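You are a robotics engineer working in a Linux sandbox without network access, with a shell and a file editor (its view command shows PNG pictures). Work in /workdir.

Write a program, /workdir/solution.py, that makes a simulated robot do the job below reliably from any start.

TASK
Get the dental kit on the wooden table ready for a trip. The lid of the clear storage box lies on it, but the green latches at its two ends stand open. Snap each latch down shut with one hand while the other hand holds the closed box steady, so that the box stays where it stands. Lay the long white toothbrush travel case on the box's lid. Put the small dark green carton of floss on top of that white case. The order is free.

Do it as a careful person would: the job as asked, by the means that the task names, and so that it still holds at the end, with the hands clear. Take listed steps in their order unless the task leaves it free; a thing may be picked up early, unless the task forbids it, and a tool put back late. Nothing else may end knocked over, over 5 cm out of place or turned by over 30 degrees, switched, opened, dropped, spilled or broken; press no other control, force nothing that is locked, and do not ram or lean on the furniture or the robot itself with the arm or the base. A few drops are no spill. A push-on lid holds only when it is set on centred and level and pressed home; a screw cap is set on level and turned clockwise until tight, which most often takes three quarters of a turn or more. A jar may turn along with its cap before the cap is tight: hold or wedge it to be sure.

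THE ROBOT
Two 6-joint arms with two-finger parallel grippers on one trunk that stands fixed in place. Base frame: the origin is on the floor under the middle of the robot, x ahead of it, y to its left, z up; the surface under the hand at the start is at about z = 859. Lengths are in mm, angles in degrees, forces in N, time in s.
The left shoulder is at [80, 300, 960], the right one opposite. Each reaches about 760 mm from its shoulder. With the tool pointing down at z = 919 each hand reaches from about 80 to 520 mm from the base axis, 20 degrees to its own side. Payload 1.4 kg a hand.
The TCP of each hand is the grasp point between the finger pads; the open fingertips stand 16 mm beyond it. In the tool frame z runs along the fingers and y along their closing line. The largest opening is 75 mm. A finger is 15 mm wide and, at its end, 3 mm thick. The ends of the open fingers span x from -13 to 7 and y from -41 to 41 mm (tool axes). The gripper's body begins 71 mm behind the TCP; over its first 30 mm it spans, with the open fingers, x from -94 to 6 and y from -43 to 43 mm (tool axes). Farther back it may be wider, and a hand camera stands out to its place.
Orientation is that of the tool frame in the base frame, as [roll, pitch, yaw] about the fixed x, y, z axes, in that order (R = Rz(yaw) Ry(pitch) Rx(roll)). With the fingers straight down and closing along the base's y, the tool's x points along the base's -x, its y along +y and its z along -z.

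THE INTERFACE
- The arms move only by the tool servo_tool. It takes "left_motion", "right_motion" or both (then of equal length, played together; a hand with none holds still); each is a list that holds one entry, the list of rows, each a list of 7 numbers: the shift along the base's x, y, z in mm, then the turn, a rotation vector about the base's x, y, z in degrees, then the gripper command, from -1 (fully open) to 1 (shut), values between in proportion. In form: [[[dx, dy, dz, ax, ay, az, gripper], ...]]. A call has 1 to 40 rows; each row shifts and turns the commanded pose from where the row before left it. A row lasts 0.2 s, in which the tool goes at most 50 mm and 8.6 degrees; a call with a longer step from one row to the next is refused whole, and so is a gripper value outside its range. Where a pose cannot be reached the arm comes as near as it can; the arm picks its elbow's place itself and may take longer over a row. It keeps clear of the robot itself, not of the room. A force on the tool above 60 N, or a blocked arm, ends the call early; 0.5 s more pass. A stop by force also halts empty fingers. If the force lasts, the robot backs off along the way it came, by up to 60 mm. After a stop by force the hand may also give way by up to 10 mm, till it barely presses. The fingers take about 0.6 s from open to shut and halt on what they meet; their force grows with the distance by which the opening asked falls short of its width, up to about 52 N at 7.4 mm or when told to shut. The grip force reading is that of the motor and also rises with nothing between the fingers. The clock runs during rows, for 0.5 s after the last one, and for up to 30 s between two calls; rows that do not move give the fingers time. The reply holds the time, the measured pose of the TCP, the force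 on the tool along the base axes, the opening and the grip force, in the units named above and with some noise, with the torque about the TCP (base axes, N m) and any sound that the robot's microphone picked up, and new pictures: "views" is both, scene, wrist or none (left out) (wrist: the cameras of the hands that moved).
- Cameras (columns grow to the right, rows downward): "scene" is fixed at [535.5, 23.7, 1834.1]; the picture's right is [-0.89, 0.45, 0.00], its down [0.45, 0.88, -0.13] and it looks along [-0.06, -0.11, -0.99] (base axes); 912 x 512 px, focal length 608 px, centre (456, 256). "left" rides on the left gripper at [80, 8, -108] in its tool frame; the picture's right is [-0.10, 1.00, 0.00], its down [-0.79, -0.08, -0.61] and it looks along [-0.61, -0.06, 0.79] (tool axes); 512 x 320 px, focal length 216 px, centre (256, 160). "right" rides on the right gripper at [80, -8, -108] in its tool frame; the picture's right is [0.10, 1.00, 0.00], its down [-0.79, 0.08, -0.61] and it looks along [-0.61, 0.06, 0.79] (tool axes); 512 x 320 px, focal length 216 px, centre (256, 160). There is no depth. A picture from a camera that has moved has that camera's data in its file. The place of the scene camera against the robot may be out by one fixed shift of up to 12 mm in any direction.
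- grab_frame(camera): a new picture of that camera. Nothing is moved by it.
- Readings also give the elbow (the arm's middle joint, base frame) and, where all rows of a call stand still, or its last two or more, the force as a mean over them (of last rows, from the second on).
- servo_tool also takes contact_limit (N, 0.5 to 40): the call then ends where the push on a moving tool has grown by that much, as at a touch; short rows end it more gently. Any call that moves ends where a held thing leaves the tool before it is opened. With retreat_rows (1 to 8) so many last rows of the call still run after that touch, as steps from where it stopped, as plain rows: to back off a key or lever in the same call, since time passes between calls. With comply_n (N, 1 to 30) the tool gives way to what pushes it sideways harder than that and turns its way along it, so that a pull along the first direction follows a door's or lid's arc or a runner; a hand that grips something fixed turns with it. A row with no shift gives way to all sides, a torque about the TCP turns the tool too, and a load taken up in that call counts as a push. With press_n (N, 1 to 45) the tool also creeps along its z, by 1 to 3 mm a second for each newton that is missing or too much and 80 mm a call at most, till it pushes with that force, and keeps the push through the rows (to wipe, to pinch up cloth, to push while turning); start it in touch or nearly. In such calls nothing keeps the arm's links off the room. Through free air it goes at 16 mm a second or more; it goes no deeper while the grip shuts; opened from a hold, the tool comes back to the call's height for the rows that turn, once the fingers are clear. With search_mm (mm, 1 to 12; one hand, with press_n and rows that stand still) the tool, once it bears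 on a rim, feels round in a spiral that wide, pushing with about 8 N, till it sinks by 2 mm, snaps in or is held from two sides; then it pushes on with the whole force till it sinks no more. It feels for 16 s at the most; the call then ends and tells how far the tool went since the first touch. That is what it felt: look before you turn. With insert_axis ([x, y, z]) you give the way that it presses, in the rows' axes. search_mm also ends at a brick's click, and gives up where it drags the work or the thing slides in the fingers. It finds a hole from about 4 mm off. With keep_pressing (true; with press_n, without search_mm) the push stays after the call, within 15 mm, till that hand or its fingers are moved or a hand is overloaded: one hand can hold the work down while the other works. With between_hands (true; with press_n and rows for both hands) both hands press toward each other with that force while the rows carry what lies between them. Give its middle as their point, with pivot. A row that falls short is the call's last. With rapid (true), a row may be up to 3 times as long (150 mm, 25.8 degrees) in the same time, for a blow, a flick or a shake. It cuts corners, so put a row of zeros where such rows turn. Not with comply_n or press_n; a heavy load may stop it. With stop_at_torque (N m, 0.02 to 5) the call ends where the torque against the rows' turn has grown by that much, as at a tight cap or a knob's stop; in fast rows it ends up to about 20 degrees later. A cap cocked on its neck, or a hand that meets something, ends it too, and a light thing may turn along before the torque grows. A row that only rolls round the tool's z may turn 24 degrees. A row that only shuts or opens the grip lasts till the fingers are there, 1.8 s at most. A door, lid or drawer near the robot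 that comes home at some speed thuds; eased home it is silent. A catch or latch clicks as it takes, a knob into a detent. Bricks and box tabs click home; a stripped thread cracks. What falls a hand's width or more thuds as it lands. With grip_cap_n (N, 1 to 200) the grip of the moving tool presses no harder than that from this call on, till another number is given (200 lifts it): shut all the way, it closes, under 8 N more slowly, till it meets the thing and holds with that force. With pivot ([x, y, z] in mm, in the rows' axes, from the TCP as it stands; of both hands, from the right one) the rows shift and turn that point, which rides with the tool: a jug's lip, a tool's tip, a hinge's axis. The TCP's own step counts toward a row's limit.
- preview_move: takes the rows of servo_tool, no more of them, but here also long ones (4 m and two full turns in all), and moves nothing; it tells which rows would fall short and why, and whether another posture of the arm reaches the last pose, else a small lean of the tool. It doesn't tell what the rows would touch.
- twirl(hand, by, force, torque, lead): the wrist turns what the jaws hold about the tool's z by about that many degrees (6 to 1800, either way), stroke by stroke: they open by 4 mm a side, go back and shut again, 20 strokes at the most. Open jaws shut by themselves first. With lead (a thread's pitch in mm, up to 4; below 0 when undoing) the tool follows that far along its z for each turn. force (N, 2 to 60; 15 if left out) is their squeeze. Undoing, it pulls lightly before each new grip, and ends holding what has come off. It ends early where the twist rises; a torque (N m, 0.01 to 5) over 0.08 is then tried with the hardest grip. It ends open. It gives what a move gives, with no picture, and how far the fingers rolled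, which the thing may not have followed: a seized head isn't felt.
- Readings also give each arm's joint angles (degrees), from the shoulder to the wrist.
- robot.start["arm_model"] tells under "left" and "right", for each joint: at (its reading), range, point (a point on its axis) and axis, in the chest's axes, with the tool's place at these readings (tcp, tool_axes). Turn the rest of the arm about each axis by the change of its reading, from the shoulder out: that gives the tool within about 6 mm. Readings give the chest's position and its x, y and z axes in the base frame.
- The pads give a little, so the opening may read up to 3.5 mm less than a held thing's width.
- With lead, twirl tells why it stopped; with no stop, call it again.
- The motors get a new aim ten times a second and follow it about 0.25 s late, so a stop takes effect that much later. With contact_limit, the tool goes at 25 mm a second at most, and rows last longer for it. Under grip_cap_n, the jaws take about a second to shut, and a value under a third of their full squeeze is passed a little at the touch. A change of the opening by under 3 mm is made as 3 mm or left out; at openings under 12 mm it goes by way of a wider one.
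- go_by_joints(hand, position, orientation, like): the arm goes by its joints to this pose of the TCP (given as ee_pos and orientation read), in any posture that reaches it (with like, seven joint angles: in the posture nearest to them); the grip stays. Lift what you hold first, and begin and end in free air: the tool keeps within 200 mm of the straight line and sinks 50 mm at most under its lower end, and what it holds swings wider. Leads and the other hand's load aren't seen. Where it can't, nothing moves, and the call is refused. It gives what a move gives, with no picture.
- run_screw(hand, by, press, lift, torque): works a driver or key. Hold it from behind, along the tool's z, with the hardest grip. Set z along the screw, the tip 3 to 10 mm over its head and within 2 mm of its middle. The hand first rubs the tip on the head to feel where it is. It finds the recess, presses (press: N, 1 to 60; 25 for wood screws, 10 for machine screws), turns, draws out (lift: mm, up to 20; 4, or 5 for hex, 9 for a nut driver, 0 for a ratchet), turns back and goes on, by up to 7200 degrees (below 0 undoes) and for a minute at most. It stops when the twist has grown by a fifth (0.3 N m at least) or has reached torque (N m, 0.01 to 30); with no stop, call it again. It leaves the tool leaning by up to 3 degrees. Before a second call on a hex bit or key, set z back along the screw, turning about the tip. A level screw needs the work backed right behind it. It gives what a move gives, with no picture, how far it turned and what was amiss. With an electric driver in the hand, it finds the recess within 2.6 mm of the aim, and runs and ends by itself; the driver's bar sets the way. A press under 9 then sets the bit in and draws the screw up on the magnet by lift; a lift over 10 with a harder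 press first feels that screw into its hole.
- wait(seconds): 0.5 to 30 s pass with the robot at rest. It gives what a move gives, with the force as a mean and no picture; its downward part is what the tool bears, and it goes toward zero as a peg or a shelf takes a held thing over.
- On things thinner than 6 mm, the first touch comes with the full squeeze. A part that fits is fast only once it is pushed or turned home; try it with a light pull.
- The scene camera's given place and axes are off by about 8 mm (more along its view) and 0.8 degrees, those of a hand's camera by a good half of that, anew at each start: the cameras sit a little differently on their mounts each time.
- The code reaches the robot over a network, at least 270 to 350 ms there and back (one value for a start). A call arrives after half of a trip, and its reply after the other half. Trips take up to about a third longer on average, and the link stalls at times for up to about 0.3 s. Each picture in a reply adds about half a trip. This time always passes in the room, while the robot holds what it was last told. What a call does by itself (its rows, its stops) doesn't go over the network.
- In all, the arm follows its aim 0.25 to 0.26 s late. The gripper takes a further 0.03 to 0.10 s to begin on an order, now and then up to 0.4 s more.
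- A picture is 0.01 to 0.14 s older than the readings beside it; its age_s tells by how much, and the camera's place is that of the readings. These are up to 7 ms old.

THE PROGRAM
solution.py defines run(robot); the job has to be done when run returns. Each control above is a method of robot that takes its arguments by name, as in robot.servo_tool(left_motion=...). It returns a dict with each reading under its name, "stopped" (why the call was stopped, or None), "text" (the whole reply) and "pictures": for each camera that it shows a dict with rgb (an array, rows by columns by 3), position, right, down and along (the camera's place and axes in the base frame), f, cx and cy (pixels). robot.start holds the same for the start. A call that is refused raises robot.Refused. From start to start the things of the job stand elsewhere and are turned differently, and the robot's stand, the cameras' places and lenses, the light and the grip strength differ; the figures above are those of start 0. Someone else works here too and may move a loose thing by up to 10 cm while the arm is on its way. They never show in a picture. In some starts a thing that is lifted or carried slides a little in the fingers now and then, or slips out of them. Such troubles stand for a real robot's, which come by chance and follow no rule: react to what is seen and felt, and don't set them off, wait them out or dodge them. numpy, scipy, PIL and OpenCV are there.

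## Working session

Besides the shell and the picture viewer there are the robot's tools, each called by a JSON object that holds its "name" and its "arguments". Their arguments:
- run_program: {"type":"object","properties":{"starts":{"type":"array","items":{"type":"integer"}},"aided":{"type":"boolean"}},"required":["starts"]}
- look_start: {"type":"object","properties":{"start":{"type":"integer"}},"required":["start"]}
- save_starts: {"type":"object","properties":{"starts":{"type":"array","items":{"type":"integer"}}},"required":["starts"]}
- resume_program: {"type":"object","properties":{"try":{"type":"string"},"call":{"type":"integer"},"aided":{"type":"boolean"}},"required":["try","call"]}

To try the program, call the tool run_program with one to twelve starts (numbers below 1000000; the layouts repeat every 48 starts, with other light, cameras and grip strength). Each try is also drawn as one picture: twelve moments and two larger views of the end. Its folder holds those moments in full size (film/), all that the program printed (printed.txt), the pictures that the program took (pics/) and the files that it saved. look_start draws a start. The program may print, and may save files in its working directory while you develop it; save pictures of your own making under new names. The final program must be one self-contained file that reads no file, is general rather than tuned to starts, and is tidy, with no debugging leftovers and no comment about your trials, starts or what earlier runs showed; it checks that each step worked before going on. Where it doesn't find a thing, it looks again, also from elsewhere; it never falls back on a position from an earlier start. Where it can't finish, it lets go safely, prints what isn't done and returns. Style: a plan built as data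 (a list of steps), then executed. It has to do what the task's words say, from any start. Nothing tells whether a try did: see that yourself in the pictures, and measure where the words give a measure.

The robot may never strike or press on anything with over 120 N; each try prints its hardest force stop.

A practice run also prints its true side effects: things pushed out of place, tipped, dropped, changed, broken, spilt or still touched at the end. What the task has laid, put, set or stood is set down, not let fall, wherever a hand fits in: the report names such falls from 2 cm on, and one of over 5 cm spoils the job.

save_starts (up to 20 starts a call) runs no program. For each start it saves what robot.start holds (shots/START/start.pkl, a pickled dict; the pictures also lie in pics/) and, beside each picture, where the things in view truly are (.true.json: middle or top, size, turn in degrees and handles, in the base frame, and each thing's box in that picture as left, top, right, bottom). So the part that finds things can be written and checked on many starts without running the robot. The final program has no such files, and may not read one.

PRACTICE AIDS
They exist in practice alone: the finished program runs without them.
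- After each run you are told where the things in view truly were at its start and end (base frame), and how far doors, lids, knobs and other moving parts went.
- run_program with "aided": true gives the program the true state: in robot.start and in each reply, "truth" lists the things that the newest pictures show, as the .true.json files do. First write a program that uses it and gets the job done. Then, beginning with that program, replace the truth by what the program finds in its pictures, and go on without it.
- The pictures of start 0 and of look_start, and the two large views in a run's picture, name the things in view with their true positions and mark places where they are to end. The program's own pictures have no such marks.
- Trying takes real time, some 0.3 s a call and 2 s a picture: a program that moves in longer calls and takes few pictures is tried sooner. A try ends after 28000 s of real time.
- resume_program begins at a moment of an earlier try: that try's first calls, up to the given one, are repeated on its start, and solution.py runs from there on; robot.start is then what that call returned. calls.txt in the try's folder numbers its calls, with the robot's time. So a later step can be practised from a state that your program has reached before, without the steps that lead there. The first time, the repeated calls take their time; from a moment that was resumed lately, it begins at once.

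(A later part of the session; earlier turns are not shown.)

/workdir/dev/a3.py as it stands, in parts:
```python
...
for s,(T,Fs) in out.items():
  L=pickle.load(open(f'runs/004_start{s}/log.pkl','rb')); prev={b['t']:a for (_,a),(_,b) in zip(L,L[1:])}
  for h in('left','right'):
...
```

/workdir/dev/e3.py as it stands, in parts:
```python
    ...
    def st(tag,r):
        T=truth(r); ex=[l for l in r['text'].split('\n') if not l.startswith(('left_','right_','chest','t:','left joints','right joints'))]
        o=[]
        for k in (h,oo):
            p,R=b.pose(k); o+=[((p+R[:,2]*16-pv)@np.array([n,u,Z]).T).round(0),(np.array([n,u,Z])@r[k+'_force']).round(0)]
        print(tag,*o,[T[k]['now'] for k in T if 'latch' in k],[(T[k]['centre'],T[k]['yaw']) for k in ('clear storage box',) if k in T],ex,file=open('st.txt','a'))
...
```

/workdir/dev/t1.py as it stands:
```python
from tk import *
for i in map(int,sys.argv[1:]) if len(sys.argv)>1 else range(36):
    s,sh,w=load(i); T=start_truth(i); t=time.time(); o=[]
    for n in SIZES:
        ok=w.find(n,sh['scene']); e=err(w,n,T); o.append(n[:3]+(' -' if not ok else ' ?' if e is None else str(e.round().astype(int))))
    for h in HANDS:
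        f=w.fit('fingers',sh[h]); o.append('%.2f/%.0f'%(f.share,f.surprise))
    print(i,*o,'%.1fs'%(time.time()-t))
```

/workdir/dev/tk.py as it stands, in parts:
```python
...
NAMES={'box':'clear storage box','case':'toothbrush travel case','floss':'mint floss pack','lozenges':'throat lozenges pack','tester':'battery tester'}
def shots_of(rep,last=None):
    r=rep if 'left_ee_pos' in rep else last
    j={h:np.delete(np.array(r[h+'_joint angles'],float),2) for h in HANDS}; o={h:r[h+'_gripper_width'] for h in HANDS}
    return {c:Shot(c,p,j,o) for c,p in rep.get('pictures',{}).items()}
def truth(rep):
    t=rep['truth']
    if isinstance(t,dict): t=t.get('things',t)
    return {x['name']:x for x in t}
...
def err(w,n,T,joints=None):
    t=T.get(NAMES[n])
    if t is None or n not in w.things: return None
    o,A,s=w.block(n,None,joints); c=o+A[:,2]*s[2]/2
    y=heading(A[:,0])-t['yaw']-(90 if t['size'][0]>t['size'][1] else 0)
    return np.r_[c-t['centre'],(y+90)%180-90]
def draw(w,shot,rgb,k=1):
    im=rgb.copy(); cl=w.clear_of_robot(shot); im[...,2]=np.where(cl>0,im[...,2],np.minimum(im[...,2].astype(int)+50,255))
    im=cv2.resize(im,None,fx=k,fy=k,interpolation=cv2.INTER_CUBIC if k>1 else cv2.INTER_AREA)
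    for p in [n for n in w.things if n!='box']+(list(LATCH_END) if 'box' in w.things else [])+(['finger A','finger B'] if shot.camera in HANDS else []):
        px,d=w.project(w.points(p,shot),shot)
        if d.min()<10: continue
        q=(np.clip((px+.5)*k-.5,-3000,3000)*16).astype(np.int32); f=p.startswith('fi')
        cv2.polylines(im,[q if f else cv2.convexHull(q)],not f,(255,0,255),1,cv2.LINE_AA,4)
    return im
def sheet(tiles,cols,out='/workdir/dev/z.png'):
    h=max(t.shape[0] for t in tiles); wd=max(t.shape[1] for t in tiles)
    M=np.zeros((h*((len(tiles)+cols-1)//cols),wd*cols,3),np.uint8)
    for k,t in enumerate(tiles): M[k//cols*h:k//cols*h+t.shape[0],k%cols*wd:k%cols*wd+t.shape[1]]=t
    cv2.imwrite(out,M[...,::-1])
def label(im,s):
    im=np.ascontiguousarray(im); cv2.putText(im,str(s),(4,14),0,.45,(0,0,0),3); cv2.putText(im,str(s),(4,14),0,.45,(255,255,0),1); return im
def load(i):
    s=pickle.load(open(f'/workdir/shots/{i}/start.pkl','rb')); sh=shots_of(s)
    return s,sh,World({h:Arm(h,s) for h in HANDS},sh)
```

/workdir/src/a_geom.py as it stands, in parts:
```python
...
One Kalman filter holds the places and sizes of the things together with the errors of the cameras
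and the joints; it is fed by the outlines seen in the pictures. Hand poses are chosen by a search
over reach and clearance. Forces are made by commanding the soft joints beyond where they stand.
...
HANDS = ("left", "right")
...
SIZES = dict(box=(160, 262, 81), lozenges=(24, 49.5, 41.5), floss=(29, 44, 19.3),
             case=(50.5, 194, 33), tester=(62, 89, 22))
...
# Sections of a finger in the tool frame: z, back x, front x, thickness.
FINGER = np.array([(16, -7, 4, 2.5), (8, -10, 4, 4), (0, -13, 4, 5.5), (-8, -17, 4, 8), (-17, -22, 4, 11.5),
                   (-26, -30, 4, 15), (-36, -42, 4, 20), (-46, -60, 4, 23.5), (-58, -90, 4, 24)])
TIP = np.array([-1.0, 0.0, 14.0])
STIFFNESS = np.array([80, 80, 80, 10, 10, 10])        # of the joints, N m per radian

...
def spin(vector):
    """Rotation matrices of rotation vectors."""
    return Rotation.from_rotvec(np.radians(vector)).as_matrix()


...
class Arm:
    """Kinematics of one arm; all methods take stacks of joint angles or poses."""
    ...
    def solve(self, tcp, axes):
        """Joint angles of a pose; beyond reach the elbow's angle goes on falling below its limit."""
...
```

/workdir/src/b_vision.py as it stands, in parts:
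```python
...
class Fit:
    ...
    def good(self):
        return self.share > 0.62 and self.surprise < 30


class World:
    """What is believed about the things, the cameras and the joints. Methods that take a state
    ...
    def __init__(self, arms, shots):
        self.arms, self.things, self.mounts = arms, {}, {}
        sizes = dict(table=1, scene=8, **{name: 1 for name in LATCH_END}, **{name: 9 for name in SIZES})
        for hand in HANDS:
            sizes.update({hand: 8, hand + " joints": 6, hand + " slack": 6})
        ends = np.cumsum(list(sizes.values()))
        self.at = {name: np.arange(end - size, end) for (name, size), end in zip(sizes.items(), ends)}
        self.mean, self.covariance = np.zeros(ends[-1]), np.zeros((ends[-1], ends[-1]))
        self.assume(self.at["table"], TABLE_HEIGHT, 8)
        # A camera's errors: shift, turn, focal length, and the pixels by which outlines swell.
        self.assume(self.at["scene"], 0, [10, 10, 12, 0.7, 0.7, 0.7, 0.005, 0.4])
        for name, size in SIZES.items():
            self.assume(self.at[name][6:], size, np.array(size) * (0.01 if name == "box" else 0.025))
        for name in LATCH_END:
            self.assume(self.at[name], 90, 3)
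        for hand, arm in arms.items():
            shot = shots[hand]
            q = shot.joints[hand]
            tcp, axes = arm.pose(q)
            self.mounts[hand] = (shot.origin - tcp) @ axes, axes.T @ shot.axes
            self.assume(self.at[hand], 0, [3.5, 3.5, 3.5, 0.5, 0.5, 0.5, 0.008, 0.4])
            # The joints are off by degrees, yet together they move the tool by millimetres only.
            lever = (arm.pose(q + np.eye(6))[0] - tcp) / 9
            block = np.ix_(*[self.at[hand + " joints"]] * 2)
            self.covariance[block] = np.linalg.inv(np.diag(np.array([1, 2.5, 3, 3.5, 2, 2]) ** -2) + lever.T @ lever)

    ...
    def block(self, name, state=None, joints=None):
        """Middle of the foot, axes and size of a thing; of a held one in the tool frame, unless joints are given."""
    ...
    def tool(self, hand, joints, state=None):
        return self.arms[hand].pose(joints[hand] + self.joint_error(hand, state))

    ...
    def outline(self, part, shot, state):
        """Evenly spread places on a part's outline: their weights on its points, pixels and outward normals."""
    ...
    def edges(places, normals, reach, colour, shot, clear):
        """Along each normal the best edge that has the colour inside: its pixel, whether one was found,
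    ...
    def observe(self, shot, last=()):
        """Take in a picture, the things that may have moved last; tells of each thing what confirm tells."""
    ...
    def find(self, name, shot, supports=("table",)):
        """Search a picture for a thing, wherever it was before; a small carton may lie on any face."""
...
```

```bash
cd /workdir; sed -i 's/lever.T @ lever)/lever @ lever.T)/' src/b_vision.py; sed -i "s#^exec(''.join.*#for _f in sorted(glob.glob('/workdir/src/[a-d]_*.py')): exec(compile(open(_f).read(),_f,'exec'))#" dev/tk.py; python3 dev/t1.py
```

```text
0 box[  3 -11   6   0] loz[ -6 -12   2   1] flo[ -6 -13   1   0] cas[ -1 -16   1   1] tes[  7 -14   0   1] 0.92/5 0.95/3 1.7s
1 box[2 0 5 0] loz[-4  3 -1 -2] flo[-5 -2  0 -1] cas[-2 -9 -1  0] tes ? 0.89/3 0.84/1 1.6s
2 box[ 1  7 -3  0] loz[-3 10 -9 -1] flo[-6 12 -8 -2] cas[-4  9 -8  0] tes - 0.75/6 0.82/4 1.5s
3 box[3 1 1 0] loz[-3  5 -5  0] flo - cas[ 0  7 -5  1] tes - 0.88/2 0.84/14 1.4s
4 box[10 -9 -4 -2] loz[11 -7 -9 -2] flo[ 7 -2 -3 -1] cas[-2 -5 -8 -2] tes[  2 -13  -9  -1] 0.79/6 0.94/8 1.5s
5 box[-3  3 -2  0] loz[-7  5 -7  0] flo[-8  5 -6  0] cas[-10   1  -6   0] tes ? 0.84/3 0.88/1 1.5s
6 box[-1  0 11  0] loz[-4  3  6  0] flo[-4  4  6  0] cas[-9  1  6 -1] tes ? 0.80/2 0.88/2 1.5s
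7 box[19 10  1  0] loz[13 14 -5  1] flo[11 12 -5 -1] cas[12 11 -5  0] tes[15 14 -4  2] 0.85/6 0.92/3 1.5s
8 box[  1 -20   8   0] loz[ -6 -23   1  -1] flo[ -9 -24   7   1] cas[ -2 -24   2   0] tes ? 0.85/9 0.88/2 1.4s
9 box[12 -3  3  0] loz[12 -9 -1  0] flo[ 13 -12  -1   0] cas[ 11 -13  -1   0] tes[ 16 -14  -1  -2] 0.81/3 0.88/4 1.6s
10 box[ -6 -19   8   0] loz[-10 -18   1  -2] flo - cas[-13 -19   3   0] tes ? 0.91/5 0.91/2 1.4s
11 box[-10   1  11  -1] loz[-12  -5   6   2] flo[-12  -3   5   2] cas[-15  -6   6   0] tes[-13  -5   5   0] 0.85/2 0.90/2 1.6s
12 box[-4 -3 -3  1] loz[-11  -3  -8   1] flo - cas[-7 -5 -8  1] tes ? 0.87/4 0.94/2 1.4s
13 box[ -9 -15   0   0] loz[-12  -8  -5   1] flo[-12  -8  -5   1] cas[ -6 -14  -6   0] tes[ -4 -11  -6   1] 0.82/9 0.87/4 1.5s
14 box[-22  -2   2   0] loz[-27   6  -4   1] flo[-28   6  -4  -1] cas[-28   3  -3   0] tes ? 0.86/3 0.91/5 1.5s
15 box[-13  -3  11   0] loz - flo - cas[-11  -1   5   0] tes ? 0.86/3 0.85/7 1.3s
16 box[-6  1  8  1] loz[-11   4   1   1] flo[-14   6   2   0] cas[-8  3  2  0] tes[-4  7  3  2] 0.85/12 0.89/8 1.5s
17 box[-19   3   1   0] loz[-22   4  -4   0] flo - cas[-26   3  -4   0] tes[-25   1  -5   1] 0.77/2 0.78/2 1.5s
18 box[ 6 11  8  0] loz[ 2 12  1  1] flo[-1 15  7  1] cas[ 3 11  2  1] tes[ 8 11  2  1] 0.82/2 0.86/9 1.5s
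19 box[-3  1  1  0] loz[-6  2 -6  1] flo - cas[-7 -1 -4  0] tes[-4 -1 -5 -1] 0.80/9 0.88/5 1.4s
20 box[ 5 -2  8  0] loz - flo[ 2 -2 16  3] cas[4 0 3 0] tes ? 0.85/2 0.92/4 1.6s
21 box[ 1  1 -2  0] loz[ 3  7 -8  2] flo[-3 -2 -8  1] cas[-1 -3 -8  1] tes ? 0.85/2 0.94/4 1.5s
22 box[19 -6  8  1] loz[16  0  3  3] flo[13  1  2  0] cas[21 -1  2  0] tes[18 -1  2  1] 0.92/6 0.84/1 1.6s
23 box[13 18 -1 -1] loz[13 21 -8  0] flo - cas[ 5 18 -5 -1] tes ? 0.88/1 0.88/4 1.5s
24 box[11  5  8  0] loz[5 5 4 0] flo[6 4 3 0] cas[8 2 3 1] tes[10  4  3  1] 0.79/8 0.86/3 1.5s
25 box[17 12 10  1] loz[ 7  7 10  2] flo[10  6  5  1] cas[19  3  5  1] tes[19  9  5  2] 0.85/2 0.93/3 1.5s
26 box[ -8 -13   4   0] loz[-7 -6 -3 -1] flo[-7 -3 -2  2] cas[-13  -8  -2  -1] tes ? 0.83/2 0.87/1 1.6s
27 box[ 8 13 11  0] loz[ 4 17  5  0] flo[ 3 15  6  2] cas[ 6 18  6  0] tes[ 8 19  6  1] 0.77/4 0.86/1 1.5s
28 box[ 1  4 -7  0] loz[  0   7 -13  -1] flo[  0  10 -12  -5] cas[ -9   8 -13  -1] tes ? 0.80/8 0.93/4 1.4s
29 box[  4 -10  11   0] loz[ 3 -9  5  0] flo - cas[ -1 -11   6  -1] tes[  2 -13   5   0] 0.91/8 0.91/5 1.4s
30 box[-5 11 -1  0] loz - flo[-8  9 -6 -2] cas[-10   8  -6  -1] tes[-7  5 -7 -1] 0.89/5 0.98/5 1.4s
31 box[ 11 -11  -4   1] loz[  3 -14  -8   2] flo - cas[  8 -12 -10   1] tes[  8 -10  -9   1] 0.81/2 0.88/2 1.4s
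32 box[-6  7  1  0] loz[-11   9  -6   0] flo - cas[-13   5  -5  -1] tes[-10   5  -5   0] 0.86/4 0.93/11 1.4s
33 box[ -3 -13   5   0] loz[ -8 -10   1   4] flo - cas[ -8 -11   0   0] tes[ -6 -11  -1   1] 0.88/6 0.94/2 1.4s
34 box[ 1 -2  6  0] loz - flo - cas[-2 -3  1  0] tes ? 0.82/10 0.75/1 1.4s
35 box[-8 -8 12 -1] loz - flo[-11 -11   6   0] cas[-11 -17   7   0] tes[ -8 -16   6   2] 0.88/4 0.91/3 1.4s
```

```bash
cd /workdir; cat > dev/t2.py <<'E'
from tk import *
from scipy.optimize import least_squares
D=[]
for i in range(36):
    s,sh,w=load(i)
    for h in HANDS:
        f=w.fit('fingers',sh[h]); E=[]
        for p in('finger A','finger B'):
            wt,pl,nm=w.outline(p,sh[h],f.mean); fo,va,_=w.edges(pl,nm,4,'fingers',sh[h],np.ones((320,512),np.float32)); E.append((p,wt[va],nm[va],fo[va]))
        D.append((h,w.mounts[h],w.get(h,f.mean),E,sh[h].focal,sh[h].openings[h]))
for h in HANDS:
    a=np.array([d[2] for d in D if d[0]==h]); print(h,a.mean(0).round(2),a.std(0).round(2))
F0=FINGER.copy(); sd=np.array([3.5,3.5,3.5,.5,.5,.5,.008,.4])
def res(d,e,g):
    h,(c,C),_,E,f,op=d; z,back,front,thick=F0.T.copy(); back[:6]+=g[:6]; thick[:8]+=g[6:14]; front[:8]+=g[14:22]
    line=np.vstack([np.c_[front,thick,z][-2::-1],np.c_[back,0*z,z][:-3]])+Y*op/2; r=[]
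    for p,wt,nm,fo in E:
        l=(wt@(line*[1,1 if p[-1]=='A' else -1,1])-c-e[:3])@(spin(e[3:6])@C)
        r.append((((l[:,:2]/l[:,2:]*f*(1+e[6])+[255.5,159.5])-fo)*nm).sum(1)+e[7])
    return np.concatenate(r)
g=np.zeros(22); es=[d[2].copy() for d in D]; gs=np.r_[[3]*6,.3,1,1,1.5,2,2,2,2,[2.5]*8]
L=np.diag(1/gs); D2=np.zeros((6,22))
for k in range(6): D2[k,14+k:17+k]=[1,-2,1]
L=np.vstack([L,D2/.5])*3
for it in range(6):
    H=L.T@L; b=H@g; st=[]; R=[]
    for d,e in zip(D,es):
        r=res(d,e,g); A=np.array([res(d,e+v*sd*1e-3,g)-r for v in np.eye(8)]).T/1e-3; B=np.array([res(d,e,g+v*1e-3)-r for v in np.eye(22)]).T/1e-3
        W=1/(1+(r/1.)**2)**2; AA=np.linalg.inv(A.T*W@A+np.eye(8)); AB=A.T*W@B; ar=A.T@(W*r)+e/sd
        H=H+B.T*W@B-AB.T@AA@AB; b=b+B.T@(W*r)-AB.T@AA@ar; st.append((AA,AB,ar)); R.append(np.median(abs(r)))
    dg=-np.linalg.solve(H,b); g+=dg
    for e,(AA,AB,ar) in zip(es,st): e-=sd*(AA@(ar+AB@dg))
    print(np.mean(R))
F0[:6,1]+=g[:6];F0[:8,3]+=g[6:14];F0[:8,2]+=g[14:]; print(F0.T)
np.set_printoptions(precision=3)
for h in HANDS:
    a=np.array([e for d,e in zip(D,es) if d[0]==h]); print(h,a.mean(0),a.std(0))
E
python3 dev/t2.py
```

```text
left [ 1.1  0.7 -3.6  0.1 -0.3 -0.1 -0.   0.3] [3.  3.4 2.6 0.1 0.1 0.2 0.  0.1]
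right [ 3.1  0.2 -2.6 -0.1 -0.2  0.  -0.   0.2] [3.3 2.  2.2 0.1 0.1 0.1 0.  0.1]
0.5094119954277114
0.16877850686907095
0.1426259900153264
0.13930349723632462
0.13719759681158453
0.13768117496553142
[[ 16.    8.    0.   -8.  -17.  -26.  -36.  -46.  -58. ]
 [ -4.8  -9.9 -16.3 -22.1 -28.4 -34.9 -42.  -60.  -90. ]
 [  5.9   5.6   5.3   5.    4.8   4.7   4.6   4.5   4. ]
 [  2.    3.8   5.6   7.   10.2  14.2  18.5  22.8  24. ]]
left [-0.119  0.739 -2.241  0.074 -0.054  0.004 -0.001  0.087] [3.149 3.431 3.539 0.217 0.175 0.199 0.004 0.167]
right [ 1.911  0.152 -0.974 -0.148 -0.038 -0.026 -0.001  0.001] [3.404 2.042 3.073 0.252 0.214 0.173 0.004 0.16 ]
```

```bash
cd /workdir; python3 - <<'E'
import re
s=open('src/a_geom.py').read()
a=s.index('FINGER = np.array'); b=s.index('STIFFNESS =')
s=s[:a]+'''FINGER = np.array([(16, -4.8, 5.9, 2), (8, -9.9, 5.6, 3.8), (0, -16.3, 5.3, 5.6), (-8, -22.1, 5, 7),
                   (-17, -28.4, 4.8, 10.2), (-26, -34.9, 4.7, 14.2), (-36, -43, 4.6, 18.5),
                   (-46, -60, 4.5, 22.8), (-58, -90, 5, 24)])
TIP = np.array([0.0, 0.0, 14.0])
'''+s[b:]
open('src/a_geom.py','w').write(s)
E
cat > dev/t3.py <<'E'
from tk import *
log=pickle.load(open(sys.argv[1]+'/log.pkl','rb')); s=log[0][1]; sh=shots_of(s); w=World({h:Arm(h,s) for h in HANDS},sh); tiles=[]; T={}
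for h in HANDS: w.observe(sh[h])
for tag,r in log[1:]:
    sh=shots_of(r)
    if not sh: continue
    T.update(truth(r))
    if tag=='park':
        print([w.find(n,sh['scene']) for n in SIZES]); continue
    for c,x in sh.items():
        t=time.time(); o=[]; f0=w.fit
        def fit(n,s):
            f=f0(n,s)
            if f: o.append('%s%s%.2f/%.0f'%(n[:3],' ' if f.good() else '!',f.share,f.surprise))
            return f
        p0=w.tool(c,x.joints)[0]-w.block('box')[0]
        w.fit=fit; w.observe(x); del w.fit
        print(tag,'jump',w.tool(c,x.joints)[0]-w.block('box')[0]-p0,*o); tiles.append(label(draw(w,x,r['pictures'][c]['rgb']),tag))
for n in SIZES: print(n,err(w,n,T),w.get(n)[6:],T.get(NAMES[n],{}).get('size'))
for k in w.at:
    if k not in SIZES and 'slack' not in k: print(k,w.get(k),end=';')
sheet(tiles[::2][:12],4)
E
python3 dev/t3.py runs/004_start4
```

```text
[np.True_, np.True_, np.True_, np.True_, np.True_]
left0 jump [ 5.6 -8.1  2.4] fin 0.99/0 box 1.00/5 loz 1.00/4 flo 0.88/1 tes 0.76/2
left1 jump [-2.3  2.1 -4.4] fin 0.99/0 box 0.93/1 loz 0.79/1 flo!0.55/7 tes 0.73/1
left2 jump [-5.  -2.2 -2.2] box 0.95/2 cas 0.86/2 tes 0.63/2
left3 jump [ 0.9 -0.8  0.2] box 0.91/0 loz 0.95/0 flo!0.50/1 cas 0.85/0 tes!0.50/0
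left4 jump [-0.3  1.7  0.8] box 1.00/0 loz 0.64/1 flo 0.93/3
left5 jump [ 0.5 -2.4 -0.7] box 0.91/1 loz 0.95/0 flo!0.59/5
left6 jump [-0.6  1.4 -0.6] box 0.91/1 loz 0.96/0 flo!0.48/4 cas 0.75/0 tes!0.44/0
left7 jump [1.2 0.8 0.9] box 0.94/1 flo!0.26/2 cas 0.89/0
left8 jump [-1.6 -0.8 -1.8] box 0.95/1 loz 0.80/0 flo!0.36/1 tes!0.42/1
left9 jump [0.8 0.  0.9] box 0.98/0 loz 0.86/0 flo 0.89/0 tes 0.79/0
left10 jump [-1.8  0.7  0.8] box 0.93/1 flo!0.54/1 tes 0.95/0
left11 jump [ 0.8 -0.1 -0.1] box 0.98/0 flo!0.46/4 cas 0.91/0 tes 0.79/1
left12 jump [ 0.  -1.7 -0.5] box 0.98/1 loz 0.85/0 flo 0.71/1 cas 0.81/0 tes 1.00/1
left13 jump [0.4 2.  1.4] box 0.94/0 flo 0.80/1 tes 0.79/1
right0 jump [ 5.4 -8.6  8.7] fin 1.00/0 box 0.94/4
right1 jump [-0.7  1.3  2.4] fin 0.96/0 box 0.98/2 loz 1.00/0 cas 0.98/1 tes 0.94/0
right2 jump [ 0.5  1.2 -1.6] box 1.00/0 cas 0.89/0 tes 0.87/0
right3 jump [ 0.3 -0.3  1.4] box 1.00/0 flo!0.14/0
right4 jump [-0.9  0.7 -0.3] box 1.00/0 cas 0.90/0 tes 0.80/0
right5 jump [-0.1 -0.9 -2.2] box 0.92/2 loz 0.96/0 cas 0.77/1
right6 jump [-0.2 -1.4  0.9] box 0.98/1 tes 1.00/0
right7 jump [1.2 0.7 1.5] box 0.96/1 loz 0.82/0 flo!0.24/0 cas 1.00/1
right8 jump [ 0.8 -0.6  0.1] box 0.97/0 flo!0.16/0 tes!0.61/0
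right9 jump [-1.6  0.8 -1. ] box 0.96/1 cas 1.00/0
right10 jump [ 0.7  0.6 -1.8] box 0.95/1 loz 1.00/0 flo!0.27/0 tes 0.78/0
right11 jump [-1.   0.6  1.1] box 0.98/1 cas 0.96/1
right12 jump [ 0.7 -0.1  0.8] box 0.96/0 cas 1.00/0
right13 jump [-1.   0.  -0.2] box 1.00/0 cas 1.00/0 tes 0.74/0
box [17.2 -3.4  6.  -0.7] [160.  261.6  81.4] [150.0, 262.0, 70.0]
lozenges [12.7 -0.2  0.4 -0.7] [24.1 50.9 42.3] [51.0, 25.0, 43.0]
floss [11.  -0.4  4.9 -0.5] [19.7 43.3 28.3] [44.0, 29.0, 19.0]
case [ 9.  -3.3  1.2 -0.2] [ 51.8 195.7  33.2] [51.0, 195.0, 33.0]
tester [11.8 -5.1 -0.5  0.5] [61.3 88.4 21.4] [89.0, 62.0, 22.0]
table [866.1];scene [ 6.4 -2.8 14.9  0.3 -0.1  1.1 -0.  -0.3];latch A [86.9];latch B [87.4];left [ 3.  -0.1 -8.7  0.3 -0.4  0.  -0.  -0.6];left joints [ 0.8 -1.   1.2 -3.8  1.2 -3.1];right [ 7.   1.9 -4.1 -0.5  0.3  0.1 -0.  -0.6];right joints [-1.  -0.8  0.6 -2.3 -1.8 -1.1];
```

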